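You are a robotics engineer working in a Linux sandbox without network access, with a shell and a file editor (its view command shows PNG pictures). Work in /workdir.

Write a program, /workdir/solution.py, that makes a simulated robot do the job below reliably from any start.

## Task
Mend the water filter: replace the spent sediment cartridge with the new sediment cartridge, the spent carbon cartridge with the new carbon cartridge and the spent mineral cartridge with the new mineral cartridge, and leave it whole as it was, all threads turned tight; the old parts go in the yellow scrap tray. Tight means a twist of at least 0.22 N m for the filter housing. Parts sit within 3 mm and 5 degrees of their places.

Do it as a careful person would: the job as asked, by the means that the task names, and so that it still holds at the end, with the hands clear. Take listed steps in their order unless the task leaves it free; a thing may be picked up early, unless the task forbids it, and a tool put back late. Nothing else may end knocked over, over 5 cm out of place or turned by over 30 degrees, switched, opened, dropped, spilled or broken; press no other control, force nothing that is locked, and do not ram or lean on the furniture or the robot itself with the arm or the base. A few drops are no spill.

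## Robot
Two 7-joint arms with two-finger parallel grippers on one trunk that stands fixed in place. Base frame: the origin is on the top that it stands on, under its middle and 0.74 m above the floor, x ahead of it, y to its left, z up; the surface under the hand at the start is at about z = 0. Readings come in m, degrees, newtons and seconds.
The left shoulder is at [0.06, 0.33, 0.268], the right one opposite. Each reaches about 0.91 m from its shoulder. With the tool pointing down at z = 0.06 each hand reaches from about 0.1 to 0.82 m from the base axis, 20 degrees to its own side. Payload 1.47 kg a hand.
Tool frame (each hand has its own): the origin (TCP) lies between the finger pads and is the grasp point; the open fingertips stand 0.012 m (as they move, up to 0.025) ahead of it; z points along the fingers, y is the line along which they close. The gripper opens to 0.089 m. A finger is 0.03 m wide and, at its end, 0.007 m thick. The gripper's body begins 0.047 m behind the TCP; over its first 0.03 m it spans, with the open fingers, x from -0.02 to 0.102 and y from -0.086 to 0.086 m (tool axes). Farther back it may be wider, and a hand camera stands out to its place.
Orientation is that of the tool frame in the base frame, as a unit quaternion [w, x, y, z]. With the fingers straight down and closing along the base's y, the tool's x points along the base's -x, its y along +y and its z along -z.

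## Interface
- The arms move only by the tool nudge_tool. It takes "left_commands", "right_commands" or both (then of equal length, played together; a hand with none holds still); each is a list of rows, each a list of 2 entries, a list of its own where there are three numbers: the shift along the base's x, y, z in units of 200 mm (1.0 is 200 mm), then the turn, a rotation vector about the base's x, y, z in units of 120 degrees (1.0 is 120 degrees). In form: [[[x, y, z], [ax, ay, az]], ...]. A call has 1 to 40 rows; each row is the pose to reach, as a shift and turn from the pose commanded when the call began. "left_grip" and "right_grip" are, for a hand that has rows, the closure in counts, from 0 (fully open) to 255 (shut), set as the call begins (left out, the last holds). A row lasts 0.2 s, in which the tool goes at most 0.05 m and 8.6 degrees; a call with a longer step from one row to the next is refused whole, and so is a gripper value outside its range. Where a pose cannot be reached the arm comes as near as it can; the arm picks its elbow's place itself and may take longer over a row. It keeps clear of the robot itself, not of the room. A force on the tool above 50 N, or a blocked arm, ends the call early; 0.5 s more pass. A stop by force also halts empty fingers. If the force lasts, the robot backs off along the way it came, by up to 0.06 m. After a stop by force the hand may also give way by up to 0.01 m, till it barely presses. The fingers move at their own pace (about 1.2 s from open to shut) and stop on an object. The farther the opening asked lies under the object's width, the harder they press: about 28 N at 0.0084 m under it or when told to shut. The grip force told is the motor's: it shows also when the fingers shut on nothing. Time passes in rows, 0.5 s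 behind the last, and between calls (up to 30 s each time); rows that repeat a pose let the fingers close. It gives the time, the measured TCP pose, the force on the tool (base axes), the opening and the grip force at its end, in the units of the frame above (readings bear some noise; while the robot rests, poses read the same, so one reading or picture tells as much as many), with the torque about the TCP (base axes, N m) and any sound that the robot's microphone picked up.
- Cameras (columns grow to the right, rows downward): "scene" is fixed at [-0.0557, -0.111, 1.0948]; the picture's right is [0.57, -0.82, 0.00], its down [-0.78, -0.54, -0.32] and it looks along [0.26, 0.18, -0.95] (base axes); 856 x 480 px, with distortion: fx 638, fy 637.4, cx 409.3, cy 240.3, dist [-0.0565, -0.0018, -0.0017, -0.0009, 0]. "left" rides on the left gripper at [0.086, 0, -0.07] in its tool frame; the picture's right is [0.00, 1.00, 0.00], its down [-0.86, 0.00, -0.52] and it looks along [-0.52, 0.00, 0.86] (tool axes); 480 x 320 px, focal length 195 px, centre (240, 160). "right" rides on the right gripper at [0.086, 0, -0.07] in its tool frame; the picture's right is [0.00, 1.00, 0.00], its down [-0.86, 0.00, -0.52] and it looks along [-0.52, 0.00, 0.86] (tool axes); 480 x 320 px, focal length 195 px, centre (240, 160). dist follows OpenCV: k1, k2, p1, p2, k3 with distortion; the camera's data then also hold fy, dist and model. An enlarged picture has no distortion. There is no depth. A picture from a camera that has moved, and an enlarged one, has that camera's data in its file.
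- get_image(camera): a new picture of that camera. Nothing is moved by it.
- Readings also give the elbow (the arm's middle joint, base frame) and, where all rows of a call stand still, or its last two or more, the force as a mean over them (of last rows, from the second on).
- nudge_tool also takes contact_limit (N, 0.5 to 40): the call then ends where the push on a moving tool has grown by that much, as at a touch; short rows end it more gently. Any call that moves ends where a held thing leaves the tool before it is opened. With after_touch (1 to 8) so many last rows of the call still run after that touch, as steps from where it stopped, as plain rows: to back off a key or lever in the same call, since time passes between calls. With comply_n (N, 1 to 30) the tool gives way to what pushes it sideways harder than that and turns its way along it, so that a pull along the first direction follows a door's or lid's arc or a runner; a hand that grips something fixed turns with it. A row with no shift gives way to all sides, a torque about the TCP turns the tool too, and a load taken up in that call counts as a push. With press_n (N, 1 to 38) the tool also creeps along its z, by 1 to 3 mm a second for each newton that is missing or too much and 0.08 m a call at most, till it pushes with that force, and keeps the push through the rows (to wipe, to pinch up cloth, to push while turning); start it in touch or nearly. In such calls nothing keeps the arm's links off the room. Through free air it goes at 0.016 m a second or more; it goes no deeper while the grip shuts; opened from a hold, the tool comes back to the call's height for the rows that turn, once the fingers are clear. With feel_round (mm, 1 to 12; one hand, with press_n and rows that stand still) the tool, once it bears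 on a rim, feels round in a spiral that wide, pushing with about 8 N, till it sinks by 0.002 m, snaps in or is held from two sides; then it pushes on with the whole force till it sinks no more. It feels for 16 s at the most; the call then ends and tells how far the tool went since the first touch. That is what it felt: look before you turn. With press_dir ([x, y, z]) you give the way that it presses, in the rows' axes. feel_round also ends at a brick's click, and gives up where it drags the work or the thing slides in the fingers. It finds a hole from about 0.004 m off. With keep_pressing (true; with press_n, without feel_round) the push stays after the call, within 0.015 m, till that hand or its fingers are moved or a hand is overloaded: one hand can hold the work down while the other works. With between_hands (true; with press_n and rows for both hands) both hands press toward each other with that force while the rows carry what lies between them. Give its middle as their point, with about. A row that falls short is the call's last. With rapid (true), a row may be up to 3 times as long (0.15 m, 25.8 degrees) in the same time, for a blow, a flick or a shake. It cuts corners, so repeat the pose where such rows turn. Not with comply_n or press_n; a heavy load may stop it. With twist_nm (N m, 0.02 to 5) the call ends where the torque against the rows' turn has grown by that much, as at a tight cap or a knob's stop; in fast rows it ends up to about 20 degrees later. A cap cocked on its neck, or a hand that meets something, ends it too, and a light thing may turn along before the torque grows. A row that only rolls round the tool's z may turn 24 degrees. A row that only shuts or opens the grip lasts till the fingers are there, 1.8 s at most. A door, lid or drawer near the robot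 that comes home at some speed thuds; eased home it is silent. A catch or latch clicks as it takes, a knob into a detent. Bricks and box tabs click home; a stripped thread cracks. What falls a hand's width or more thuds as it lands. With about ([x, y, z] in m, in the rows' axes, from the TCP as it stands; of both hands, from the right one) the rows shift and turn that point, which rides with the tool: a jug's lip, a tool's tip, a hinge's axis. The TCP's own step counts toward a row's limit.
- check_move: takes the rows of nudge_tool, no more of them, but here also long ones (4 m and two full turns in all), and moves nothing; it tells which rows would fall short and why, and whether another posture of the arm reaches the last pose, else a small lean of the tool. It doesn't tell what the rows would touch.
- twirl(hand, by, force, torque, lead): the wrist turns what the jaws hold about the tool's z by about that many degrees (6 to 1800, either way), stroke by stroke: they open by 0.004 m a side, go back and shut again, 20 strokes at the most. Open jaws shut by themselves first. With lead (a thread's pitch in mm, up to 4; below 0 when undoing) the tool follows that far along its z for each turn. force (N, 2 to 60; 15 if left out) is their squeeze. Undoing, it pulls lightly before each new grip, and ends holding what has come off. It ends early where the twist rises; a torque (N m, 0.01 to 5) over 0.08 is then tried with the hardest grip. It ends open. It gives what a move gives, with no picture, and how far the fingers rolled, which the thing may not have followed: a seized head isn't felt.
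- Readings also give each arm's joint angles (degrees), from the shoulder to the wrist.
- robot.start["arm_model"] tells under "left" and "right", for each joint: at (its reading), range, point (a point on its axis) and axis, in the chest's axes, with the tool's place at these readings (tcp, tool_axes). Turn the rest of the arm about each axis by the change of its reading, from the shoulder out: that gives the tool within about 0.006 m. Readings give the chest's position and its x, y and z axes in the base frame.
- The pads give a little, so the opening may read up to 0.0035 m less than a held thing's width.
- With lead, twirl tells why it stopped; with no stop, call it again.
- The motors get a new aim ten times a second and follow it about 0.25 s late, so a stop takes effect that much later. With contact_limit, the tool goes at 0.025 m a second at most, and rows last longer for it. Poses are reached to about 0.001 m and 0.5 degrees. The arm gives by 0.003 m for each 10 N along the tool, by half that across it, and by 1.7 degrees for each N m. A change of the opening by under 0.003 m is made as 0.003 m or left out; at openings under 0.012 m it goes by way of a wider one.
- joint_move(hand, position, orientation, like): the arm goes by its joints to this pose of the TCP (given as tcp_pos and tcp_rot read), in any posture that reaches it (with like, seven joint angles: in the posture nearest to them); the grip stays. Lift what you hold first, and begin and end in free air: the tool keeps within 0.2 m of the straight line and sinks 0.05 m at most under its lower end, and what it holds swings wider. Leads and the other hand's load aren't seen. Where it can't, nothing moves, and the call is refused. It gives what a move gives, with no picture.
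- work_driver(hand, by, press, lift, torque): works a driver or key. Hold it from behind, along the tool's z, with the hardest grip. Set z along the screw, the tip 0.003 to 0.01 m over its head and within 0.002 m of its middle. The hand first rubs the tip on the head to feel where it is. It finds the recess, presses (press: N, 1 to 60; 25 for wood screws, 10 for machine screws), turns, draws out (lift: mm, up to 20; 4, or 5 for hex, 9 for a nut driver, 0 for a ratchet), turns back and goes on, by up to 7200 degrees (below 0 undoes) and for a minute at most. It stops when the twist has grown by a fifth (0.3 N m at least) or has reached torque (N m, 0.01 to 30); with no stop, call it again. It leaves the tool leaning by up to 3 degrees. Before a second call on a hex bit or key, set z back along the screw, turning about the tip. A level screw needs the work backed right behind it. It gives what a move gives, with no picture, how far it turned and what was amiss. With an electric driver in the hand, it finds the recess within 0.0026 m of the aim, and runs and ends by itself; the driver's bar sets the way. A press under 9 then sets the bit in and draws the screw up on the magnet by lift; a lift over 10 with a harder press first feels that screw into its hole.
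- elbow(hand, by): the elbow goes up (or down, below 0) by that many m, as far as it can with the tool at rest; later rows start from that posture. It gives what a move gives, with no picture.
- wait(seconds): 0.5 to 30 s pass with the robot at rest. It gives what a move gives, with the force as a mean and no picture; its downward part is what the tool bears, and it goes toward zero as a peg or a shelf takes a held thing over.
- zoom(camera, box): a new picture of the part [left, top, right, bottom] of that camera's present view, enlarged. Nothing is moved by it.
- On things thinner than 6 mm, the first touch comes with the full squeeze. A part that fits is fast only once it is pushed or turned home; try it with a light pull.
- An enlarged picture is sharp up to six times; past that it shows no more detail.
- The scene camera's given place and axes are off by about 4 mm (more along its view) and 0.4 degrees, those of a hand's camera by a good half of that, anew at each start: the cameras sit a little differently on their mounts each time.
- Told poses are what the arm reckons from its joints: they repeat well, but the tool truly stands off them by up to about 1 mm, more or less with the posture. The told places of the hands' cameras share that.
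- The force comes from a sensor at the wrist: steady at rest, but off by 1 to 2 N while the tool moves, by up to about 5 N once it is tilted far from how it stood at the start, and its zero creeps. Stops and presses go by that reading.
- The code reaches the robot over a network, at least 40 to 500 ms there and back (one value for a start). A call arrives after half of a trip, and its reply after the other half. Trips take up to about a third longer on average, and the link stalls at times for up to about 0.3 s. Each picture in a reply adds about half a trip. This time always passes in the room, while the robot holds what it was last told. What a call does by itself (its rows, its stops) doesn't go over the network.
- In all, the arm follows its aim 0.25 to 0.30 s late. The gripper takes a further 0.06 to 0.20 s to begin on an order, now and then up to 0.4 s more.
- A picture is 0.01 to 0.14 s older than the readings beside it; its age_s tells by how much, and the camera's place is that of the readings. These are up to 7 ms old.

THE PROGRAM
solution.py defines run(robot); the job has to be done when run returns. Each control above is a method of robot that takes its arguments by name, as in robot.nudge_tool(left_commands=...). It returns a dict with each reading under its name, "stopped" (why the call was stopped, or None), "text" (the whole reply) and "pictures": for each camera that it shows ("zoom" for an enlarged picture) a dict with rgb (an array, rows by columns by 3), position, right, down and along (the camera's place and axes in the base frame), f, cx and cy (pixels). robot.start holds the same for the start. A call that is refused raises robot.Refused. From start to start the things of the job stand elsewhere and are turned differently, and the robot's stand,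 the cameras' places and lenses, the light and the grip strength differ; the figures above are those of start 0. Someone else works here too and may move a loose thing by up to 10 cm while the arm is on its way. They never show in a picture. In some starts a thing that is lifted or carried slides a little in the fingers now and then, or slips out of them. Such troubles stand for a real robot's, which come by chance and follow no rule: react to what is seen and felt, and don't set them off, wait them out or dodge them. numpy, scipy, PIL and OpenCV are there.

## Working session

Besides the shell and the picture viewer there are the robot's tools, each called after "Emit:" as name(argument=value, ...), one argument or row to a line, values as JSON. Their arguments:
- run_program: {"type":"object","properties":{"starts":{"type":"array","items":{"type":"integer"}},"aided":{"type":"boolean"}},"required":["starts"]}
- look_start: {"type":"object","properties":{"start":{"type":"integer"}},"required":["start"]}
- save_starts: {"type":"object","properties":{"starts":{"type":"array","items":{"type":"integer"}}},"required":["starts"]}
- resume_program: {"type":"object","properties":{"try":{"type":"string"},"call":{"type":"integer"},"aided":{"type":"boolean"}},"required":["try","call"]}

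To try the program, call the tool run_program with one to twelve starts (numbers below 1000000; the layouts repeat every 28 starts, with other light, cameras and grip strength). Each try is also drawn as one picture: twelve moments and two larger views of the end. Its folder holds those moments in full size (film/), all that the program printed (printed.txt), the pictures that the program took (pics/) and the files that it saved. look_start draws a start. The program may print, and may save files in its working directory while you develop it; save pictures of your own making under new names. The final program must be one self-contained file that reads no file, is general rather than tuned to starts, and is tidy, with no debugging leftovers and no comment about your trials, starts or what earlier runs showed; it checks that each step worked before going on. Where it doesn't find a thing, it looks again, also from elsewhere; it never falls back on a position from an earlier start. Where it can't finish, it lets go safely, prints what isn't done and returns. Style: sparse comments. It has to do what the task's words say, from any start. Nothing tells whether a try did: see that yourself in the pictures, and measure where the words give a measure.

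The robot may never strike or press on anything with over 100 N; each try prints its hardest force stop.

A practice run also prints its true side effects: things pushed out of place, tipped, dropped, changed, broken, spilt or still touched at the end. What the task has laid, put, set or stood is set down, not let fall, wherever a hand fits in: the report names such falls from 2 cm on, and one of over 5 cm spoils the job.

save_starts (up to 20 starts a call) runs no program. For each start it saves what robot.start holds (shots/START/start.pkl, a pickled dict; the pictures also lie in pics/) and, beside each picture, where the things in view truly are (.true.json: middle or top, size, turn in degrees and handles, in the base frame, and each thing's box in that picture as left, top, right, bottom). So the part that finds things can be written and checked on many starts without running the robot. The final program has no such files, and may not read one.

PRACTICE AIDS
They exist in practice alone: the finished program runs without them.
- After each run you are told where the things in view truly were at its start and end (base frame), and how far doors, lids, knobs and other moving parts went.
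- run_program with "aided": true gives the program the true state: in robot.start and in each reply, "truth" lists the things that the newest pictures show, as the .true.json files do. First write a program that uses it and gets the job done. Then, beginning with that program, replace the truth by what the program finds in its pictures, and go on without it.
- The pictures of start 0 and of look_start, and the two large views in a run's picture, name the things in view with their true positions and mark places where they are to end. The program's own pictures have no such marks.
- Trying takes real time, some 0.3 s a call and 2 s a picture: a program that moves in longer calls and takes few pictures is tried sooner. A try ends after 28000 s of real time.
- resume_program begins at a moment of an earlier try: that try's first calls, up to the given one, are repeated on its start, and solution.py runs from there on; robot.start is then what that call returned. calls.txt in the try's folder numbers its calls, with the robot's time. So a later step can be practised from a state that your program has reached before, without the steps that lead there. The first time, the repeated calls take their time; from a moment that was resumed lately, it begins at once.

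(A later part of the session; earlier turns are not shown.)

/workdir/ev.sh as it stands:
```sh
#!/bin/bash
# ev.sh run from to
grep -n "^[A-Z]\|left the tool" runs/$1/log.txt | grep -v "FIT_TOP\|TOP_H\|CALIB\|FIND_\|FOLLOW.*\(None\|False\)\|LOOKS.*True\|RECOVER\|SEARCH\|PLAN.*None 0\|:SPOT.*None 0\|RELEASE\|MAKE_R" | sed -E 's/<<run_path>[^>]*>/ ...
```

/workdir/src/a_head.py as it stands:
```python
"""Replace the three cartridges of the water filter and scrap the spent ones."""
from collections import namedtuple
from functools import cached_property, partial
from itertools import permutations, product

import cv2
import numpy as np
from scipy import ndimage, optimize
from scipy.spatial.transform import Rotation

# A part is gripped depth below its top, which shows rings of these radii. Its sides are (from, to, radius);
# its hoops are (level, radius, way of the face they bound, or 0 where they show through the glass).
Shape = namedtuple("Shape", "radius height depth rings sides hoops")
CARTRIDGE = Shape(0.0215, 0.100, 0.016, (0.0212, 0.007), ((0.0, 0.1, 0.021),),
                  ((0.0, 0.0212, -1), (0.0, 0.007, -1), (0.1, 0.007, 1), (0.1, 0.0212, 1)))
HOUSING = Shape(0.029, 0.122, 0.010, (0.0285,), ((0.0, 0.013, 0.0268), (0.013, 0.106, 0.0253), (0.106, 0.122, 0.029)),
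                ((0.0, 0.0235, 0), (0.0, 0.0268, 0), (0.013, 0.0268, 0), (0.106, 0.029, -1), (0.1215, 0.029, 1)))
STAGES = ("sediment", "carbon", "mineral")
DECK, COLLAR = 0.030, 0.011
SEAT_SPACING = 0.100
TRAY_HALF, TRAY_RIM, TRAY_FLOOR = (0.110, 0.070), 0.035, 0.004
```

Emit:
run_program(
  starts=[180,181,184,197,198,199,200,201,202,203,204,205],
)

```text
start 180: the program ran to its end; ended at 707 s after 406 calls; force stops 0; side effects: none; picture: runs/027_start180/film.png
truly, at the start (base frame, m): new sediment cartridge middle [0.122, 0.135, 0.05], turned 32.0 degrees; new carbon cartridge middle [0.279, 0.268, 0.05], turned -158.0 degrees; new mineral cartridge middle [0.497, 0.202, 0.05], turned 135.0 degrees; filter housing middle [0.32, 0.08, 0.091], turned -90.0 degrees; filter housing middle [0.32, -0.02, 0.091], turned -90.0 degrees; filter housing middle [0.32, -0.12, 0.091], turned -90.0 degrees; spent sediment cartridge middle [0.32, 0.08, 0.08], turned -90.0 degrees; spent carbon cartridge middle [0.32, -0.02, 0.08], turned -90.0 degrees; spent mineral cartridge middle [0.32, -0.12, 0.08], turned -90.0 degrees; yellow scrap tray top [0.259, -0.369, 0.004], turned -91.0 degrees; water filter leaflet middle [0.555, -0.067, 0.133], turned -83.0 degrees; water filter base middle [0.32, -0.04, 0.088], turned -90.0 degrees; yellow scrap tray middle [0.259, -0.369, 0.018], turned -91.0 degrees; spindle bridge middle [0.425, 0.42, 0.01], turned -90.0 degrees; mill top board middle [0.31, 0.39, 0.017], turned -90.0 degrees; mill back wall middle [0.29, 0.495, 0.031], turned 0.0 degrees
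truly, at the end (base frame, m): new sediment cartridge middle [0.319, 0.08, 0.08], turned 63.0 degrees; new carbon cartridge middle [0.319, -0.019, 0.08], turned -162.0 degrees; new mineral cartridge middle [0.319, -0.121, 0.08], turned 84.0 degrees; filter housing middle [0.32, 0.08, 0.091], turned -179.0 degrees; filter housing middle [0.32, -0.02, 0.091], turned -179.0 degrees; filter housing middle [0.32, -0.12, 0.091], turned -176.0 degrees; spent sediment cartridge middle [0.324, -0.402, 0.054], turned -162.0 degrees; spent carbon cartridge middle [0.325, -0.342, 0.054], turned -68.0 degrees; spent mineral cartridge middle [0.26, -0.341, 0.054], turned -147.0 degrees; yellow scrap tray top [0.259, -0.369, 0.004], turned -91.0 degrees
EVENT 550.5 left slip; The filter is mended.
elbow -0.4498 time 706.9

start 181: the program ran to its end; ended at 910 s after 552 calls; force stops 0; side effects: none; picture: runs/027_start181/film.png
truly, at the start (base frame, m): new sediment cartridge middle [0.26, 0.373, 0.05], turned -95.0 degrees; new carbon cartridge middle [0.159, 0.13, 0.05], turned 28.0 degrees; new mineral cartridge middle [0.443, 0.351, 0.05], turned 164.0 degrees; filter housing middle [0.27, 0.23, 0.091], turned -90.0 degrees; filter housing middle [0.27, 0.13, 0.091], turned -90.0 degrees; filter housing middle [0.27, 0.03, 0.091], turned -90.0 degrees; spent sediment cartridge middle [0.27, 0.23, 0.08], turned -90.0 degrees; spent carbon cartridge middle [0.27, 0.13, 0.08], turned -90.0 degrees; spent mineral cartridge middle [0.27, 0.03, 0.08], turned -90.0 degrees; yellow scrap tray top [0.255, -0.174, 0.004], turned -100.0 degrees; spindle bridge middle [0.375, 0.57, 0.01], turned -90.0 degrees; water filter leaflet middle [0.548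, 0.038, 0.133], turned -86.0 degrees; mill top board middle [0.26, 0.54, 0.017], turned -90.0 degrees; grounds drawer middle [0.383, 0.71, 0.028], turned -90.0 degrees; mill back wall middle [0.24, 0.645, 0.031], turned 0.0 degrees; mill side wall middle [0.24, 0.695, 0.031], turned -90.0 degrees
truly, at the end (base frame, m): new sediment cartridge middle [0.27, 0.229, 0.08], turned -149.0 degrees; new carbon cartridge middle [0.27, 0.129, 0.08], turned 47.0 degrees; new mineral cartridge middle [0.271, 0.03, 0.08], turned -134.0 degrees; filter housing middle [0.27, 0.23, 0.091], turned 165.0 degrees; filter housing middle [0.27, 0.13, 0.091], turned -145.0 degrees; filter housing middle [0.27, 0.03, 0.091], turned -180.0 degrees; spent sediment cartridge middle [0.324, -0.158, 0.054], turned -111.0 degrees; spent carbon cartridge middle [0.26, -0.145, 0.054], turned -84.0 degrees; spent mineral cartridge middle [0.314, -0.214, 0.054], turned 111.0 degrees; yellow scrap tray top [0.255, -0.175, 0.004], turned -100.0 degrees
EVENT hold [0.0, 0.106, -0.002]; EVENT 213.3 left slip; EVENT hold [3.0, 0.11, 0.002]; EVENT 520.1 left slip; The filter is mended.
elbow -0.3349 time 909.6

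start 184: the program ran to its end; ended at 1000 s after 533 calls; force stops 0; side effects: none; picture: runs/027_start184/film.png
truly, at the start (base frame, m): new sediment cartridge middle [0.317, 0.167, 0.05], turned 20.0 degrees; new carbon cartridge middle [0.115, -0.012, 0.05], turned -93.0 degrees; new mineral cartridge middle [0.55, 0.09, 0.05], turned -178.0 degrees; filter housing middle [0.32, -0.02, 0.091], turned -90.0 degrees; filter housing middle [0.32, -0.12, 0.091], turned -90.0 degrees; filter housing middle [0.32, -0.22, 0.091], turned -90.0 degrees; spent sediment cartridge middle [0.32, -0.02, 0.08], turned -90.0 degrees; spent carbon cartridge middle [0.32, -0.12, 0.08], turned -90.0 degrees; spent mineral cartridge middle [0.32, -0.22, 0.08], turned -90.0 degrees; yellow scrap tray top [0.249, -0.443, 0.004], turned -104.0 degrees; water filter leaflet middle [0.613, -0.198, 0.133], turned -87.0 degrees; water filter base middle [0.32, -0.14, 0.088], turned -90.0 degrees; spindle bridge middle [0.425, 0.32, 0.01], turned -90.0 degrees; yellow scrap tray middle [0.249, -0.443, 0.018], turned -104.0 degrees; mill top board middle [0.31, 0.29, 0.017], turned -90.0 degrees
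truly, at the end (base frame, m): new sediment cartridge middle [0.32, -0.021, 0.08], turned 28.0 degrees; new carbon cartridge middle [0.32, -0.121, 0.08], turned -73.0 degrees; new mineral cartridge middle [0.321, -0.22, 0.08], turned -164.0 degrees; filter housing middle [0.32, -0.02, 0.091], turned 180.0 degrees; filter housing middle [0.32, -0.12, 0.091], turned 81.0 degrees; filter housing middle [0.32, -0.22, 0.091], turned -154.0 degrees; spent sediment cartridge middle [0.305, -0.492, 0.054], turned -175.0 degrees; spent carbon cartridge middle [0.318, -0.424, 0.054], turned 136.0 degrees; spent mineral cartridge middle [0.255, -0.409, 0.054], turned -165.0 degrees; yellow scrap tray top [0.249, -0.443, 0.004], turned -104.0 degrees
EVENT 380.4 left slip; The filter is mended.
elbow -0.485 time 1000.2

start 197: the program ran to its end; ended at 1079 s after 602 calls; force stops 0; side effects: none; picture: runs/027_start197/film.png
truly, at the start (base frame, m): new sediment cartridge middle [0.245, 0.37, 0.05], turned -92.0 degrees; new carbon cartridge middle [0.318, 0.338, 0.05], turned -86.0 degrees; new mineral cartridge middle [0.076, 0.128, 0.05], turned 125.0 degrees; filter housing middle [0.22, 0.23, 0.091], turned -90.0 degrees; filter housing middle [0.22, 0.13, 0.091], turned -90.0 degrees; filter housing middle [0.22, 0.03, 0.091], turned -90.0 degrees; spent sediment cartridge middle [0.22, 0.23, 0.08], turned -90.0 degrees; spent carbon cartridge middle [0.22, 0.13, 0.08], turned -90.0 degrees; spent mineral cartridge middle [0.22, 0.03, 0.08], turned -90.0 degrees; yellow scrap tray top [0.303, -0.212, 0.004], turned -82.0 degrees; water filter leaflet middle [0.517, 0.22, 0.133], turned -81.0 degrees; water filter base middle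 [0.22, 0.11, 0.088], turned -90.0 degrees; spindle bridge middle [0.325, 0.57, 0.01], turned -90.0 degrees; mill top board middle [0.21, 0.54, 0.017], turned -90.0 degrees; mill back wall middle [0.19, 0.645, 0.031], turned 0.0 degrees; grounds drawer middle [0.333, 0.71, 0.028], turned -90.0 degrees
truly, at the end (base frame, m): new sediment cartridge middle [0.219, 0.23, 0.08], turned -152.0 degrees; new carbon cartridge middle [0.219, 0.131, 0.08], turned -94.0 degrees; new mineral cartridge middle [0.22, 0.03, 0.08], turned -106.0 degrees; filter housing middle [0.22, 0.23, 0.091], turned 168.0 degrees; filter housing middle [0.22, 0.13, 0.091], turned 137.0 degrees; filter housing middle [0.22, 0.03, 0.091], turned -179.0 degrees; spent sediment cartridge middle [0.364, -0.175, 0.054], turned -101.0 degrees; spent carbon cartridge middle [0.372, -0.232, 0.054], turned -113.0 degrees; spent mineral cartridge middle [0.297, -0.183, 0.054], turned -168.0 degrees; yellow scrap tray top [0.303, -0.212, 0.004], turned -82.0 degrees
EVENT hold [-18.0, 0.142, -0.012]; EVENT hold [-15.0, 0.152, -0.012]; EVENT hold [-18.0, 0.15, -0.01]; EVENT hold [-21.0, 0.15, -0.02]; EVENT hold [-18.0, 0.142, -0.01]; EVENT hold [-15.0, 0.148, -0.008]; The filter is mended.
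elbow -0.3341 time 1078.5

start 198: the program ran to its end; ended at 722 s after 363 calls; force stops 0; side effects: none; picture: runs/027_start198/film.png
truly, at the start (base frame, m): new sediment cartridge middle [0.325, -0.009, 0.05], turned 114.0 degrees; new carbon cartridge middle [0.139, 0.018, 0.05], turned -46.0 degrees; new mineral cartridge middle [0.193, -0.315, 0.05], turned -34.0 degrees; filter housing middle [0.32, -0.12, 0.091], turned -90.0 degrees; filter housing middle [0.32, -0.22, 0.091], turned -90.0 degrees; filter housing middle [0.32, -0.32, 0.091], turned -90.0 degrees; spent sediment cartridge middle [0.32, -0.12, 0.08], turned -90.0 degrees; spent carbon cartridge middle [0.32, -0.22, 0.08], turned -90.0 degrees; spent mineral cartridge middle [0.32, -0.32, 0.08], turned -90.0 degrees; yellow scrap tray top [0.244, -0.517, 0.004], turned -88.0 degrees; yellow scrap tray middle [0.244, -0.517, 0.018], turned -88.0 degrees; water filter base middle [0.32, -0.24, 0.088], turned -90.0 degrees; water filter leaflet middle [0.632, -0.237, 0.133], turned -84.0 degrees; mill top board middle [0.31, 0.19, 0.017], turned -90.0 degrees; spindle bridge middle [0.425, 0.22, 0.01], turned -90.0 degrees
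truly, at the end (base frame, m): new sediment cartridge middle [0.321, -0.121, 0.08], turned 107.0 degrees; new carbon cartridge middle [0.321, -0.22, 0.08], turned -85.0 degrees; new mineral cartridge middle [0.32, -0.32, 0.08], turned 7.0 degrees; filter housing middle [0.32, -0.12, 0.091], turned 178.0 degrees; filter housing middle [0.32, -0.22, 0.091], turned -164.0 degrees; filter housing middle [0.32, -0.32, 0.091], turned -118.0 degrees; spent sediment cartridge middle [0.181, -0.543, 0.054], turned 171.0 degrees; spent carbon cartridge middle [0.312, -0.537, 0.054], turned -167.0 degrees; spent mineral cartridge middle [0.247, -0.54, 0.054], turned -170.0 degrees
The filter is mended.
elbow -0.5149 time 721.8

start 199: the program ran to its end; ended at 655 s after 402 calls; force stops 0; side effects: none; picture: runs/027_start199/film.png
truly, at the start (base frame, m): new sediment cartridge middle [0.12, 0.028, 0.05], turned 39.0 degrees; new carbon cartridge middle [0.389, 0.081, 0.05], turned 89.0 degrees; new mineral cartridge middle [0.394, -0.013, 0.05], turned -168.0 degrees; filter housing middle [0.32, -0.12, 0.091], turned -90.0 degrees; filter housing middle [0.32, -0.22, 0.091], turned -90.0 degrees; filter housing middle [0.32, -0.32, 0.091], turned -90.0 degrees; spent sediment cartridge middle [0.32, -0.12, 0.08], turned -90.0 degrees; spent carbon cartridge middle [0.32, -0.22, 0.08], turned -90.0 degrees; spent mineral cartridge middle [0.32, -0.32, 0.08], turned -90.0 degrees; water filter leaflet middle [0.58, -0.167, 0.133], turned -91.0 degrees; water filter base middle [0.32, -0.24, 0.088], turned -90.0 degrees; yellow scrap tray middle [0.209, -0.525, 0.018], turned -82.0 degrees; spindle bridge middle [0.425, 0.22, 0.01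], turned -90.0 degrees; mill top board middle [0.31, 0.19, 0.017], turned -90.0 degrees
truly, at the end (base frame, m): new sediment cartridge middle [0.32, -0.12, 0.08], turned 132.0 degrees; new carbon cartridge middle [0.319, -0.219, 0.08], turned 61.0 degrees; new mineral cartridge middle [0.319, -0.32, 0.08], turned -150.0 degrees; filter housing middle [0.32, -0.119, 0.091], turned -179.0 degrees; filter housing middle [0.32, -0.219, 0.091], turned -170.0 degrees; filter housing middle [0.32, -0.319, 0.091], turned -134.0 degrees; spent sediment cartridge middle [0.156, -0.56, 0.054], turned 160.0 degrees; spent carbon cartridge middle [0.287, -0.538, 0.054], turned -171.0 degrees; spent mineral cartridge middle [0.277, -0.48, 0.054], turned 143.0 degrees; yellow scrap tray top [0.209, -0.526, 0.004], turned -82.0 degrees
EVENT 155.7 left slip; The filter is mended.
elbow -0.5001 time 655.2

start 200: the program ran to its end; ended at 714 s after 360 calls; force stops 0; side effects: none; picture: runs/027_start200/film.png
truly, at the start (base frame, m): new sediment cartridge middle [0.207, 0.341, 0.05], turned 113.0 degrees; new carbon cartridge middle [0.197, 0.119, 0.05], turned 22.0 degrees; new mineral cartridge middle [0.435, 0.165, 0.05], turned 138.0 degrees; filter housing middle [0.32, 0.18, 0.091], turned -90.0 degrees; filter housing middle [0.32, 0.08, 0.091], turned -90.0 degrees; filter housing middle [0.32, -0.02, 0.091], turned -90.0 degrees; spent sediment cartridge middle [0.32, 0.18, 0.08], turned -90.0 degrees; spent carbon cartridge middle [0.32, 0.08, 0.08], turned -90.0 degrees; spent mineral cartridge middle [0.32, -0.02, 0.08], turned -90.0 degrees; yellow scrap tray top [0.371, -0.242, 0.004], turned -83.0 degrees; spindle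 bridge middle [0.425, 0.52, 0.01], turned -90.0 degrees; water filter leaflet middle [0.601, -0.036, 0.133], turned -90.0 degrees; water filter base middle [0.32, 0.06, 0.088], turned -90.0 degrees; mill top board middle [0.31, 0.49, 0.017], turned -90.0 degrees; yellow scrap tray middle [0.371, -0.242, 0.018], turned -83.0 degrees; grounds drawer middle [0.433, 0.66, 0.028], turned -90.0 degrees
truly, at the end (base frame, m): new sediment cartridge middle [0.319, 0.179, 0.08], turned 138.0 degrees; new carbon cartridge middle [0.319, 0.079, 0.08], turned 35.0 degrees; new mineral cartridge middle [0.318, -0.02, 0.08], turned -118.0 degrees; filter housing middle [0.32, 0.18, 0.091], turned 168.0 degrees; filter housing middle [0.32, 0.08, 0.091], turned -179.0 degrees; filter housing middle [0.319, -0.02, 0.091], turned 179.0 degrees; spent sediment cartridge middle [0.435, -0.206, 0.054], turned -99.0 degrees; spent carbon cartridge middle [0.369, -0.214, 0.054], turned -61.0 degrees; spent mineral cartridge middle [0.442, -0.264, 0.054], turned 155.0 degrees; yellow scrap tray top [0.371, -0.242, 0.004], turned -83.0 degrees
The filter is mended.
elbow -0.347 time 713.5

start 201: the program ran to its end; ended at 601 s after 363 calls; force stops 0; side effects: none; picture: runs/027_start201/film.png
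truly, at the start (base frame, m): new sediment cartridge middle [0.195, -0.093, 0.05], turned -136.0 degrees; new carbon cartridge middle [0.419, 0.112, 0.05], turned -177.0 degrees; new mineral cartridge middle [0.025, 0.115, 0.05], turned -10.0 degrees; filter housing middle [0.32, 0.08, 0.091], turned -90.0 degrees; filter housing middle [0.32, -0.02, 0.091], turned -90.0 degrees; filter housing middle [0.32, -0.12, 0.091], turned -90.0 degrees; spent sediment cartridge middle [0.32, 0.08, 0.08], turned -90.0 degrees; spent carbon cartridge middle [0.32, -0.02, 0.08], turned -90.0 degrees; spent mineral cartridge middle [0.32, -0.12, 0.08], turned -90.0 degrees; yellow scrap tray top [0.343, -0.353, 0.004], turned -112.0 degrees; yellow scrap tray middle [0.343, -0.353, 0.018], turned -112.0 degrees; water filter base middle [0.32, -0.04, 0.088], turned -90.0 degrees; water filter leaflet middle [0.62, -0.062, 0.133], turned -81.0 degrees
truly, at the end (base frame, m): new sediment cartridge middle [0.319, 0.081, 0.08], turned -139.0 degrees; new carbon cartridge middle [0.319, -0.02, 0.08], turned 97.0 degrees; new mineral cartridge middle [0.32, -0.119, 0.08], turned 98.0 degrees; filter housing middle [0.32, 0.08, 0.091], turned -177.0 degrees; filter housing middle [0.32, -0.02, 0.091], turned -176.0 degrees; filter housing middle [0.32, -0.12, 0.091], turned -178.0 degrees; spent sediment cartridge middle [0.334, -0.379, 0.054], turned -155.0 degrees; spent carbon cartridge middle [0.396, -0.404, 0.054], turned -153.0 degrees; spent mineral cartridge middle [0.417, -0.351, 0.054], turned -87.0 degrees; yellow scrap tray top [0.343, -0.353, 0.004], turned -112.0 degrees
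The filter is mended.
elbow -0.498 time 600.7

start 202: the program ran to its end; ended at 598 s after 365 calls; force stops 0; side effects: none; picture: runs/027_start202/film.png
truly, at the start (base frame, m): new sediment cartridge middle [0.155, 0.241, 0.05], turned 95.0 degrees; new carbon cartridge middle [0.44, 0.023, 0.05], turned 89.0 degrees; new mineral cartridge middle [0.381, 0.191, 0.05], turned 27.0 degrees; filter housing middle [0.32, 0.08, 0.091], turned -90.0 degrees; filter housing middle [0.32, -0.02, 0.091], turned -90.0 degrees; filter housing middle [0.32, -0.12, 0.091], turned -90.0 degrees; spent sediment cartridge middle [0.32, 0.08, 0.08], turned -90.0 degrees; spent carbon cartridge middle [0.32, -0.02, 0.08], turned -90.0 degrees; spent mineral cartridge middle [0.32, -0.12, 0.08], turned -90.0 degrees; yellow scrap tray top [0.28, -0.351, 0.004], turned -80.0 degrees; water filter base middle [0.32, -0.04, 0.088], turned -90.0 degrees; water filter leaflet middle [0.639, -0.092, 0.133], turned -87.0 degrees; yellow scrap tray middle [0.28, -0.351, 0.018], turned -80.0 degrees
truly, at the end (base frame, m): new sediment cartridge middle [0.32, 0.079, 0.08], turned 170.0 degrees; new carbon cartridge middle [0.32, -0.021, 0.08], turned 74.0 degrees; new mineral cartridge middle [0.321, -0.121, 0.08], turned 21.0 degrees; filter housing middle [0.32, 0.08, 0.091], turned 177.0 degrees; filter housing middle [0.32, -0.02, 0.091], turned -174.0 degrees; filter housing middle [0.32, -0.12, 0.091], turned -180.0 degrees; spent sediment cartridge middle [0.35, -0.369, 0.054], turned -154.0 degrees; spent carbon cartridge middle [0.34, -0.312, 0.054], turned 149.0 degrees; spent mineral cartridge middle [0.275, -0.324, 0.054], turned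 -142.0 degrees; yellow scrap tray top [0.281, -0.351, 0.004], turned -80.0 degrees
The filter is mended.
elbow -0.431 time 598.1

start 203: the program ran to its end; ended at 620 s after 356 calls; force stops 0; side effects: none; picture: runs/027_start203/film.png
truly, at the start (base frame, m): new sediment cartridge middle [0.213, -0.186, 0.05], turned -153.0 degrees; new carbon cartridge middle [0.422, -0.292, 0.05], turned -104.0 degrees; new mineral cartridge middle [0.417, -0.151, 0.05], turned 70.0 degrees; filter housing middle [0.32, -0.12, 0.091], turned -90.0 degrees; filter housing middle [0.32, -0.22, 0.091], turned -90.0 degrees; filter housing middle [0.32, -0.32, 0.091], turned -90.0 degrees; spent sediment cartridge middle [0.32, -0.12, 0.08], turned -90.0 degrees; spent carbon cartridge middle [0.32, -0.22, 0.08], turned -90.0 degrees; spent mineral cartridge middle [0.32, -0.32, 0.08], turned -90.0 degrees; water filter leaflet middle [0.58, -0.303, 0.133], turned -84.0 degrees; water filter base middle [0.32, -0.24, 0.088], turned -90.0 degrees; yellow scrap tray middle [0.195, -0.541, 0.018], turned -72.0 degrees; mill top board middle [0.31, 0.19, 0.017], turned -90.0 degrees; spindle bridge middle [0.425, 0.22, 0.01], turned -90.0 degrees
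truly, at the end (base frame, m): new sediment cartridge middle [0.319, -0.119, 0.08], turned -157.0 degrees; new carbon cartridge middle [0.319, -0.219, 0.08], turned -134.0 degrees; new mineral cartridge middle [0.319, -0.319, 0.08], turned 94.0 degrees; filter housing middle [0.32, -0.119, 0.091], turned -174.0 degrees; filter housing middle [0.32, -0.219, 0.091], turned -164.0 degrees; filter housing middle [0.32, -0.319, 0.091], turned -117.0 degrees; spent sediment cartridge middle [0.138, -0.597, 0.054], turned 157.0 degrees; spent carbon cartridge middle [0.263, -0.557, 0.054], turned 175.0 degrees; spent mineral cartridge middle [0.245, -0.501, 0.054], turned 150.0 degrees; yellow scrap tray top [0.195, -0.541, 0.004], turned -72.0 degrees
The filter is mended.
elbow -0.4811 time 619.5

start 204: the program ran to its end; ended at 713 s after 393 calls; force stops 0; side effects: none; picture: runs/027_start204/film.png
truly, at the start (base frame, m): new sediment cartridge middle [0.2, 0.032, 0.05], turned -115.0 degrees; new carbon cartridge middle [0.272, 0.341, 0.05], turned -84.0 degrees; new mineral cartridge middle [0.428, 0.278, 0.05], turned -103.0 degrees; filter housing middle [0.32, 0.18, 0.091], turned -90.0 degrees; filter housing middle [0.32, 0.08, 0.091], turned -90.0 degrees; filter housing middle [0.32, -0.02, 0.091], turned -90.0 degrees; spent sediment cartridge middle [0.32, 0.18, 0.08], turned -90.0 degrees; spent carbon cartridge middle [0.32, 0.08, 0.08], turned -90.0 degrees; spent mineral cartridge middle [0.32, -0.02, 0.08], turned -90.0 degrees; yellow scrap tray top [0.321, -0.248, 0.004], turned -68.0 degrees; yellow scrap tray middle [0.321, -0.248, 0.018], turned -68.0 degrees; water filter base middle [0.32, 0.06, 0.088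], turned -90.0 degrees; water filter leaflet middle [0.602, 0.067, 0.133], turned -96.0 degrees; mill top board middle [0.31, 0.49, 0.017], turned -90.0 degrees; spindle bridge middle [0.425, 0.52, 0.01], turned -90.0 degrees
truly, at the end (base frame, m): new sediment cartridge middle [0.319, 0.18, 0.08], turned -89.0 degrees; new carbon cartridge middle [0.319, 0.081, 0.08], turned -132.0 degrees; new mineral cartridge middle [0.319, -0.02, 0.08], turned -29.0 degrees; filter housing middle [0.32, 0.18, 0.091], turned 169.0 degrees; filter housing middle [0.32, 0.08, 0.091], turned -177.0 degrees; filter housing middle [0.32, -0.02, 0.091], turned -178.0 degrees; spent sediment cartridge middle [0.372, -0.197, 0.054], turned -104.0 degrees; spent carbon cartridge middle [0.331, -0.276, 0.054], turned -132.0 degrees; spent mineral cartridge middle [0.269, -0.301, 0.054], turned -133.0 degrees; yellow scrap tray top [0.321, -0.248, 0.004], turned -68.0 degrees
EVENT 324.4 right slip; The filter is mended.
elbow -0.372 time 712.8

start 205: the program ran to its end; ended at 628 s after 363 calls; force stops 0; side effects: none; picture: runs/027_start205/film.png
truly, at the start (base frame, m): new sediment cartridge middle [0.195, 0.051, 0.05], turned -117.0 degrees; new carbon cartridge middle [0.138, -0.114, 0.05], turned 139.0 degrees; new mineral cartridge middle [0.272, 0.006, 0.05], turned 118.0 degrees; filter housing middle [0.32, -0.12, 0.091], turned -90.0 degrees; filter housing middle [0.32, -0.22, 0.091], turned -90.0 degrees; filter housing middle [0.32, -0.32, 0.091], turned -90.0 degrees; spent sediment cartridge middle [0.32, -0.12, 0.08], turned -90.0 degrees; spent carbon cartridge middle [0.32, -0.22, 0.08], turned -90.0 degrees; spent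 mineral cartridge middle [0.32, -0.32, 0.08], turned -90.0 degrees; yellow scrap tray top [0.233, -0.533, 0.004], turned -102.0 degrees; yellow scrap tray middle [0.233, -0.533, 0.018], turned -102.0 degrees; water filter base middle [0.32, -0.24, 0.088], turned -90.0 degrees; mill top board middle [0.31, 0.19, 0.017], turned -90.0 degrees; spindle bridge middle [0.425, 0.22, 0.01], turned -90.0 degrees
truly, at the end (base frame, m): new sediment cartridge middle [0.32, -0.12, 0.08], turned -113.0 degrees; new carbon cartridge middle [0.321, -0.219, 0.08], turned 109.0 degrees; new mineral cartridge middle [0.321, -0.319, 0.08], turned 108.0 degrees; filter housing middle [0.32, -0.12, 0.091], turned 180.0 degrees; filter housing middle [0.32, -0.22, 0.091], turned -165.0 degrees; filter housing middle [0.32, -0.32, 0.091], turned -133.0 degrees; spent sediment cartridge middle [0.233, -0.556, 0.054], turned 178.0 degrees; spent carbon cartridge middle [0.298, -0.571, 0.054], turned -158.0 degrees; spent mineral cartridge middle [0.168, -0.542, 0.054], turned -170.0 degrees; yellow scrap tray top [0.234, -0.534, 0.004], turned -102.0 degrees
The filter is mended.
elbow -0.5139 time 628.1
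```

```bash
cd /workdir; ./ev.sh 027_start197 0 9999 175 | grep -v "FEEL\|MOVE_SEATS" | sed -n 8,26p; grep -n -B1 "FIT_HOLD.*-> (-[12]" runs/027_start197/log.txt | grep shot; grep -n -B1 "FOLLOW_TRAY.*True" runs/027_*/log.txt | cut -c1-110; python3 t50.py 'runs/027_*'
```

```text
106:PLAN (<new sediment [0.244 0.372] 0.000 None>) -> (left,([0.244 0.372 0.084],192.858,0),(0,0.084,0))
108:DETOUR ([0.335 0.212 0.23 ],157.018,0)
124:FIT_HOLD (([0.219 0.230 0.284 ],132.985,0),(0,0.084,0)) -> (0,0.084,0)
129:SET_DOWN (left,<new sediment [0.245 0.370] 0.000 None>,([0.219 0.230 0.114 ],132.985,0),(seat,[0.219 0.230],0.030,0)) -> True
136:PLAN (<sediment housing [0.360 0.081] 0.000 None>) -> (left,([0.360 0.081 0.112 ],140.364,0),(0,0.112,0))
152:FIT_HOLD (([0.219 0.230 0.312 ],132.985,0),(0,0.112,0)) -> (0,0.112,0)
158:SET_DOWN (left,<sediment housing [0.359 0.081 ] 0.000 None>,([0.219 0.230 0.148 ],132.985,0),(seat,[0.219 0.230],0.036,0)) -> True
187:SCREW (<sediment housing [0.219 0.231] 0.030 None>,[0.219 0.230]) -> None
189:PLAN (<carbon housing [0.218 0.132] 0.030 None>) -> (left,([0.218 0.132 0.142],128.589,0),(0,0.112,0))
205:UNSCREW (left,<carbon housing [0.218 0.130] 0.030 None>) -> None
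212:FIT_HOLD (([0.36 0.08 0.312],140.194,0),(0,0.112,0)) -> (0,0.112,0)
218:SET_DOWN (left,<carbon housing [0.218 0.130] 0.030 None>,([0.36 0.08 0.112],140.194,0),(table,[0.36 0.08],0,0.014)) -> True
225:PLAN (<spent carbon [0.218 0.130] 0.030 None>) -> (left,([0.218 0.130 0.114 ],128.499,0),(0,0.084,0))
241:FIT_HOLD (([ 0.370 -0.232 0.284 ],103.946,0),(0,0.084,0)) -> (0,0.084,0)
249:SET_DOWN (left,<spent carbon [0.219 0.13 ] 0.030 None>,([ 0.370 -0.232 0.088 ],103.946,0),(tray,[ 0.370 -0.232 ],0.004,0)) -> True
256:PLAN (<new carbon [0.318 0.34 ] 0.000 None>) -> (left,([0.318 0.34 0.084],137.219,0),(0,0.084,0))
258:DETOUR ([0.321 0.182 0.23 ],120.594,0.045)
274:FIT_HOLD (([0.218 0.130 0.284 ],128.499,0),(0,0.084,0)) -> (0,0.084,0)
280:SET_DOWN (left,<new carbon [0.318 0.338] 0.000 None>,([0.218 0.130 0.114 ],128.499,0),(seat,[0.218 0.130],0.030,0)) -> True
302-  shot 44 step/carry
359-  shot 56 step/carry
416-  shot 68 step/carry
473-  shot 80 step/carry
530-  shot 92 step/carry
587-  shot 104 step/carry
runs/027_start184/log.txt-243-FIND_TRAY (Grid) -> ([ 0.2474 -0.4365],-13.9456) 0.1s
runs/027_start184/log.txt:244:FOLLOW_TRAY ((View)) -> True 0.1s
--
runs/027_start198/log.txt-93-FIND_TRAY (Grid) -> ([ 0.2453 -0.5105],2.1500) 0.1s
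runs/027_start198/log.txt:94:FOLLOW_TRAY ((View)) -> True 0.1s
--
runs/027_start199/log.txt-93-FIND_TRAY (Grid) -> ([ 0.2159 -0.5204],9.2048) 0.1s
runs/027_start199/log.txt:94:FOLLOW_TRAY ((View)) -> True 0.1s
--
runs/027_start205/log.txt-93-FIND_TRAY (Grid) -> ([ 0.2392 -0.5272],-12.4634) 0.1s
runs/027_start205/log.txt:94:FOLLOW_TRAY ((View)) -> True 0.1s
027180 0.555 [0.068, 0.077, 0.077] | 027181 0.548 [0.112, 0.131, 0.151] | 027184 0.613 [0.085, 0.087, 0.17] | 027197 0.517 [0.156, 0.167, 0.167] | 027198 0.632 [0.176, 0.176, 0.184] | 027199 0.58 [0.16, 0.167, 0.168] | 027200 0.601 [0.139, 0.147, 0.147] | 027201 0.62 [0.153, 0.162, 0.17] | 027202 0.639 [0.17, 0.189, 0.205] | 027203 0.58 [0.13, 0.135, 0.15] | 027204 0.602 [0.154, 0.158, 0.162] | 027205 0.568 [0.146, 0.148, 0.149] | 
```

```bash
cd /workdir && ls && wc -l src/*.py && cat build.sh
```

```text
__pycache__
b1.py
b2.py
b3.py
bench.pkl
build.sh
data
ds.py
ev.sh
exp_lib.py
layouts.txt
mont.py
pics
runs
shots
solution.py
src
src_v1
src_v2
src_v3
start0
t1.py
t2.py
t20.py
t21.py
t22.py
t23.py
t24.py
t25.py
t26.py
t27.py
t28.py
t3.py
t30.py
t31.py
t32.py
t33.py
t34.py
t35.py
t36.py
t37.py
t38.py
t39.py
t4.py
t40.py
t41.py
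t42.py
t43.py
t44.py
t45.py
t46.py
t47.py
t48.py
t49.py
t5.py
t50.py
t51.py
t52.py
t53.py
t54.py
t6.py
t7.py
t8.py
t9.py
vis_util.py
   22 src/a_head.py
  252 src/b_hand.py
   32 src/c_room.py
  373 src/d_see.py
   27 src/dev_jm.py
  238 src/dev_job.py
   17 src/dev_profile.py
   23 src/dev_survey.py
  769 src/e_job.py
   63 src/z_dev.py
   52 src/z_drop.py
 1868 total
#!/bin/bash
# usage: build.sh [extra files appended]
cd /workdir; cat src/a_head.py src/b_hand.py src/c_room.py src/d_see.py src/e_job.py "$@" > solution.py; python3 -c "import ast;ast.parse(open('solution.py').read())"; wc -l solution.py
```

```bash
cd /workdir && cat src/a_head.py src/b_hand.py
```

```text
"""Replace the three cartridges of the water filter and scrap the spent ones."""
from collections import namedtuple
from functools import cached_property, partial
from itertools import permutations, product

import cv2
import numpy as np
from scipy import ndimage, optimize
from scipy.spatial.transform import Rotation

# A part is gripped depth below its top, which shows rings of these radii. Its sides are (from, to, radius);
# its hoops are (level, radius, way of the face they bound, or 0 where they show through the glass).
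Shape = namedtuple("Shape", "radius height depth rings sides hoops")
CARTRIDGE = Shape(0.0215, 0.100, 0.016, (0.0212, 0.007), ((0.0, 0.1, 0.021),),
                  ((0.0, 0.0212, -1), (0.0, 0.007, -1), (0.1, 0.007, 1), (0.1, 0.0212, 1)))
HOUSING = Shape(0.029, 0.122, 0.010, (0.0285,), ((0.0, 0.013, 0.0268), (0.013, 0.106, 0.0253), (0.106, 0.122, 0.029)),
                ((0.0, 0.0235, 0), (0.0, 0.0268, 0), (0.013, 0.0268, 0), (0.106, 0.029, -1), (0.1215, 0.029, 1)))
STAGES = ("sediment", "carbon", "mineral")
DECK, COLLAR = 0.030, 0.011
SEAT_SPACING = 0.100
TRAY_HALF, TRAY_RIM, TRAY_FLOOR = (0.110, 0.070), 0.035, 0.004


# ---------------------------------------------------------------- hands

# yaw turns the downward tool about z and is not wrapped; pitch raises the camera's side.
Pose = namedtuple("Pose", "pos yaw pitch")
# With the held part upright: the tool's pitch, its height over the part's foot and its offset from the part's axis.
Hold = namedtuple("Hold", "pitch rise offset")
FULL_GAP = 0.0889
HOVER, TALLEST = 0.23, 0.28
UPPER_ARM, FOREARM, WRIST_ASIDE, WRIST_BEHIND = 0.2977, 0.351, 0.076, 0.247


def pose(x, y, z, yaw, pitch=0.0):
    return Pose(np.array([x, y, z], float), float(yaw), float(pitch))


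def at_height(p, z):
    return pose(p.pos[0], p.pos[1], z, p.yaw, p.pitch)


def raised(p, by):
    return at_height(p, p.pos[2] + by)


def turn_of(p):
    return Rotation.from_euler("ZY", [p.yaw, 180.0 + p.pitch], degrees=True)


def wrist_of(p):
    return p.pos - turn_of(p).apply([0.0, 0.0, WRIST_BEHIND])


def wrap(angle):
    return (angle + 180.0) % 360.0 - 180.0


def heading(angle):
    return np.array([np.cos(np.radians(angle)), np.sin(np.radians(angle))])


def angle_of(v):
    return np.degrees(np.arctan2(v[1], v[0]))


def dist(a, b):
    return float(np.linalg.norm(np.subtract(a, b)))


class Hand:
    """One arm. Its twist (yaw less the bearing from its column) stays clear of the wrist's ends."""

    def __init__(self, robot, name):
        self.robot, self.name = robot, name
        self.side = 1.0 if name == "left" else -1.0
        self.model = robot.start["arm_model"][name]
        self.chest = np.array(robot.start["chest position"])
        self.column = np.array(self.model["point"][0][:2])
        self.side_room = 0.3 if name == "left" else 0.005
        self.lens, self.clutter_gap = Lens(), None
        self.reply = robot.start
        self.pose = self.measured()
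        self.resting = False

    def read(self, key):
        return np.array(self.reply[f"{self.name}_{key}"], float)

    @property
    def gap(self):
        return float(self.read("finger_gap"))

    @property
    def slipped(self):
        return "left the tool" in (self.reply.get("stopped") or "")

    def bearing(self, xy):
        return angle_of(np.asarray(xy)[:2] - self.column)

    def radius(self, xy):
        return dist(np.asarray(xy)[:2], self.column)

    def aim(self, xy, z, twist, pitch=0.0):
        return pose(xy[0], xy[1], z, self.bearing(xy) + self.side * twist, pitch)

    def usable_yaw(self, xy, yaw):
        middle = self.aim(xy, 0.0, 180.0).yaw
        return middle + wrap(yaw - middle)

    def measured(self):
        pos, (w, x, y, z) = self.read("tcp_pos"), self.read("tcp_rot")
        axes = Rotation.from_quat([x, y, z, w]).as_matrix()
        yaw = angle_of(axes[:2, 1]) - 90.0
        near = self.aim(pos, 0.0, 180.0 + self.read("joint angles")[6]).yaw
        pitch = np.degrees(np.arctan2(axes[2, 0], -axes[2, 2]))
        return Pose(pos, near + wrap(yaw - near), pitch)

    def look(self, box=None):
        reply = self.robot.zoom(camera=self.name, box=box) if box else self.robot.get_image(camera=self.name)
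        return View(reply["pictures"]["zoom" if box else self.name], self.gap, self.lens, turn_of(self.pose))

    def rows(self, poses):
        back = turn_of(self.pose).inv()
        return [[((p.pos - self.pose.pos) / 0.2).tolist(),
                 ((turn_of(p) * back).as_rotvec(degrees=True) / 120.0).tolist()] for p in poses]

    def play(self, poses, gap=None, **options):
        """Sends poses as rows; False if the hand was stopped or fell short."""
        self.resting = False
        if gap is not None:
            options[f"{self.name}_grip"] = int(round(255 * (1 - min(gap, FULL_GAP) / FULL_GAP)))
        for i in range(0, len(poses), 40):
            part = poses[i:i + 40]
            self.reply = self.robot.nudge_tool(**{f"{self.name}_commands": self.rows(part)}, **options)
            now = self.measured()
            if self.reply["stopped"] or dist(now.pos, part[-1].pos) > 0.006:
                self.pose = now
                return False
            self.pose = part[-1]
        return True

    def move(self, *stops, step=0.035, turn=8.0, **options):
        """Goes through the stops in straight lines, easing in and out."""
        points = np.array([[*p.pos, p.yaw, p.pitch] for p in (self.pose, *stops)])
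        legs = np.diff(points, axis=0)
        cost = np.maximum(np.linalg.norm(legs[:, :3], axis=1) / step, np.hypot(legs[:, 3], legs[:, 4]) / turn)
        marks = np.concatenate([[0.0], np.cumsum(cost + 1e-9)])
        count = int(np.ceil(marks[-1])) + 2
        pace = np.minimum(1.0, np.minimum(np.arange(1, count + 1), np.arange(count, 0, -1)) / 2.5)
        pace = pace if pace.sum() >= marks[-1] else np.insert(pace, count // 2, 1.0)
        times = np.cumsum(pace) / pace.sum() * marks[-1]
        path = np.column_stack([np.interp(times, marks, c) for c in points.T])
        return self.play([pose(*row) for row in path], **options)

    def feel_down(self, goal, limit):
        """Sinks until it touches; returns how far above the goal it ends."""
        if not self.move(goal, contact_limit=limit) and self.pose.pos[2] > goal.pos[2] + 0.008 and not self.slipped:
            self.move(goal, contact_limit=limit)
        return self.pose.pos[2] - goal.pos[2]

    def grip(self, gap):
        self.play([self.pose], gap=gap)
        return self.gap

    def roll(self, yaw, gap, step=22.0, shift=0.0, **options):
        """Sets the fingers, then turns about the tool's own axis."""
        count = int(np.ceil(abs(yaw - self.pose.yaw) / step))
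        yaws = np.linspace(self.pose.yaw, yaw, count + 1)
        return self.play([Pose(self.pose.pos + shift, y, 0.0) for y in yaws], gap=gap, **options)

    def links(self, angles):
        """Tool position, tool rotation and elbow position at these joint angles."""
        points = np.array([self.model["tcp"], self.model["point"][3]])
        axes = np.array(self.model["tool_axes"]).T
        turns = np.radians(angles - self.model["at"])[:, None] * self.model["axis"]
        for j, turn in reversed(list(enumerate(Rotation.from_rotvec(turns).as_matrix()))):
            moved = slice(0, 2 if j < 3 else 1)
            points[moved] = (points[moved] - self.model["point"][j]) @ turn.T + self.model["point"][j]
            axes = turn @ axes
        return points[0] + self.chest, axes, points[1] + self.chest

    def strain(self, p):
        """How awkward a pose is: infinite out of reach, or where the elbow could meet a wall at the side."""
        wrist = wrist_of(p)
        radius, rise = self.radius(wrist), wrist[2] - self.chest[2]
        span = np.hypot(radius - WRIST_ASIDE, rise)
        folded = max(0.0, 0.175 - span)
        if radius < (0.152 if rise > 0.04 else 0.2) or span > 0.643 or (folded and self.side_room < 0.3):
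            return np.inf
        bend = np.arccos(np.clip((UPPER_ARM ** 2 + span ** 2 - FOREARM ** 2) / (2 * UPPER_ARM * span), -1.0, 1.0))
        elbow = UPPER_ARM * np.cos(np.arctan2(rise, radius - WRIST_ASIDE) + bend)
        spare = self.side_room - self.side * elbow * heading(self.bearing(wrist))[1]
        if spare < 0.0:
            return np.inf
        return 0.02 * max(0.0, radius - 0.45) + 0.2 * max(0.0, 0.18 - radius) + 0.1 * (folded + max(0.0, 0.06 - spare))

    def postures(self, goal):
        """Joint angles for the pose, those first whose way there keeps the elbow off a wall at the side."""
        axes, start = turn_of(goal).as_matrix(), self.read("joint angles")
        bearing = self.bearing(wrist_of(goal))
        roll = self.side * (goal.yaw - bearing) - 180.0
        low, high = np.array(self.model["range"]).T

        def miss(angles, swivel):
            pos, now, _ = self.links(angles)
            return np.concatenate([300 * (pos - goal.pos), 40 * (now - axes).ravel(), [angles[2] - swivel]])

        found = []
        for swivel in (0.0, 12.0, 24.0, 40.0):
            guess = [-self.side * bearing - swivel, -30.0, swivel, 120.0, 0.0, 85.0, roll]
            fit = optimize.least_squares(miss, guess, args=(swivel,), method="lm", max_nfev=300)
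            if fit.cost < 0.05 and np.all((low < fit.x) & (fit.x < high)):
                out = max(self.side * (self.links(q)[2][1] - self.column[1]) for q in np.linspace(start, fit.x, 5)[2:])
                found.append((max(0.0, out - self.side_room), fit.x))
        found.sort(key=lambda f: f[0])
        return [angles for out, angles in found if out < found[0][0] + 0.02]

    def brush(self, postures, hang):
        """How far the hand and what hangs under it travel low and near to clutter on the way through the postures."""
        path = np.array([self.links(q)[0] for a, b in zip(postures, postures[1:]) for q in np.linspace(a, b, 13)])
        low, near = TALLEST + 0.02 + hang - path[:, 2], 0.07 - self.clutter_gap(path[:, :2])
        danger = np.clip(low / 0.03, 0.0, 1.0) * np.maximum(near / 0.07, 0.0)
        return (danger[1:] + danger[:-1]) / 2 @ np.linalg.norm(np.diff(path, axis=0), axis=1)

    def detour(self, goal, hang):
        """A pose nearer the column by way of which a swing to the goal stays farther from clutter, or None."""
        start, ends = self.read("joint angles"), self.postures(goal)
        direct = self.brush([start, ends[0]], hang) if ends and self.clutter_gap else 0.0
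        way = heading((self.bearing(self.pose.pos) + self.bearing(goal.pos)) / 2)
        halfway = np.mean([(p.pos[2], p.yaw, p.pitch) for p in (self.pose, goal)], axis=0)
        for radius in (0.3, 0.36, 0.42) if direct > 0.02 else ():
            via = pose(*(self.column + radius * way), *halfway)
            middles = self.postures(via) if self.strain(via) < np.inf else []
            if middles and self.brush([start, middles[0], ends[0]], hang) < direct - 0.02:
                return via
        return None

    def swing(self, goal, hang=0.02):
        via = self.detour(goal, hang)
        return (via is None or self.turn_joints(via)) and self.turn_joints(goal)

    def turn_joints(self, goal):
        """Goes to the goal by the joints; a hand that finds no way from close by the trunk first draws away from it."""
        self.resting = False
        x, y, z, w = turn_of(goal).as_quat()
        postures = self.postures(goal)
        for angles in postures:
            try:
                self.reply = self.robot.joint_move(hand=self.name, position=goal.pos.tolist(),
                                                   orientation=[w, x, y, z], like=angles.tolist())
            except self.robot.Refused:
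                continue
            self.pose = self.measured() if self.reply["stopped"] else goal
            return not self.reply["stopped"]
        away = Pose(self.pose.pos + [0.08, 0.0, 0.04], self.pose.yaw, 0.7 * self.pose.pitch)
        return bool(postures) and self.pose.pos[0] < 0.2 and self.move(away) and self.turn_joints(goal)

    def travel(self, goal):
        """Rises clear of everything on the table and swings over to the goal."""
        if self.pose.pos[2] < HOVER - 0.005 and not self.move(at_height(self.pose, HOVER)):
            return False
        return self.swing(goal)

    def reaches(self, goal):
        try:
            text = self.robot.check_move(**{f"{self.name}_commands": self.rows([goal])})["text"]
        except self.robot.Refused:
            return False
        return "short" not in text or "another posture of the arm reaches" in text

    def rest(self):
        if not self.resting:
            out = np.degrees(np.arcsin(min(self.side_room / 0.27, 0.75)))
            self.resting = self.travel(self.aim(self.column + 0.27 * heading(self.side * out), 0.58, 180.0))
```

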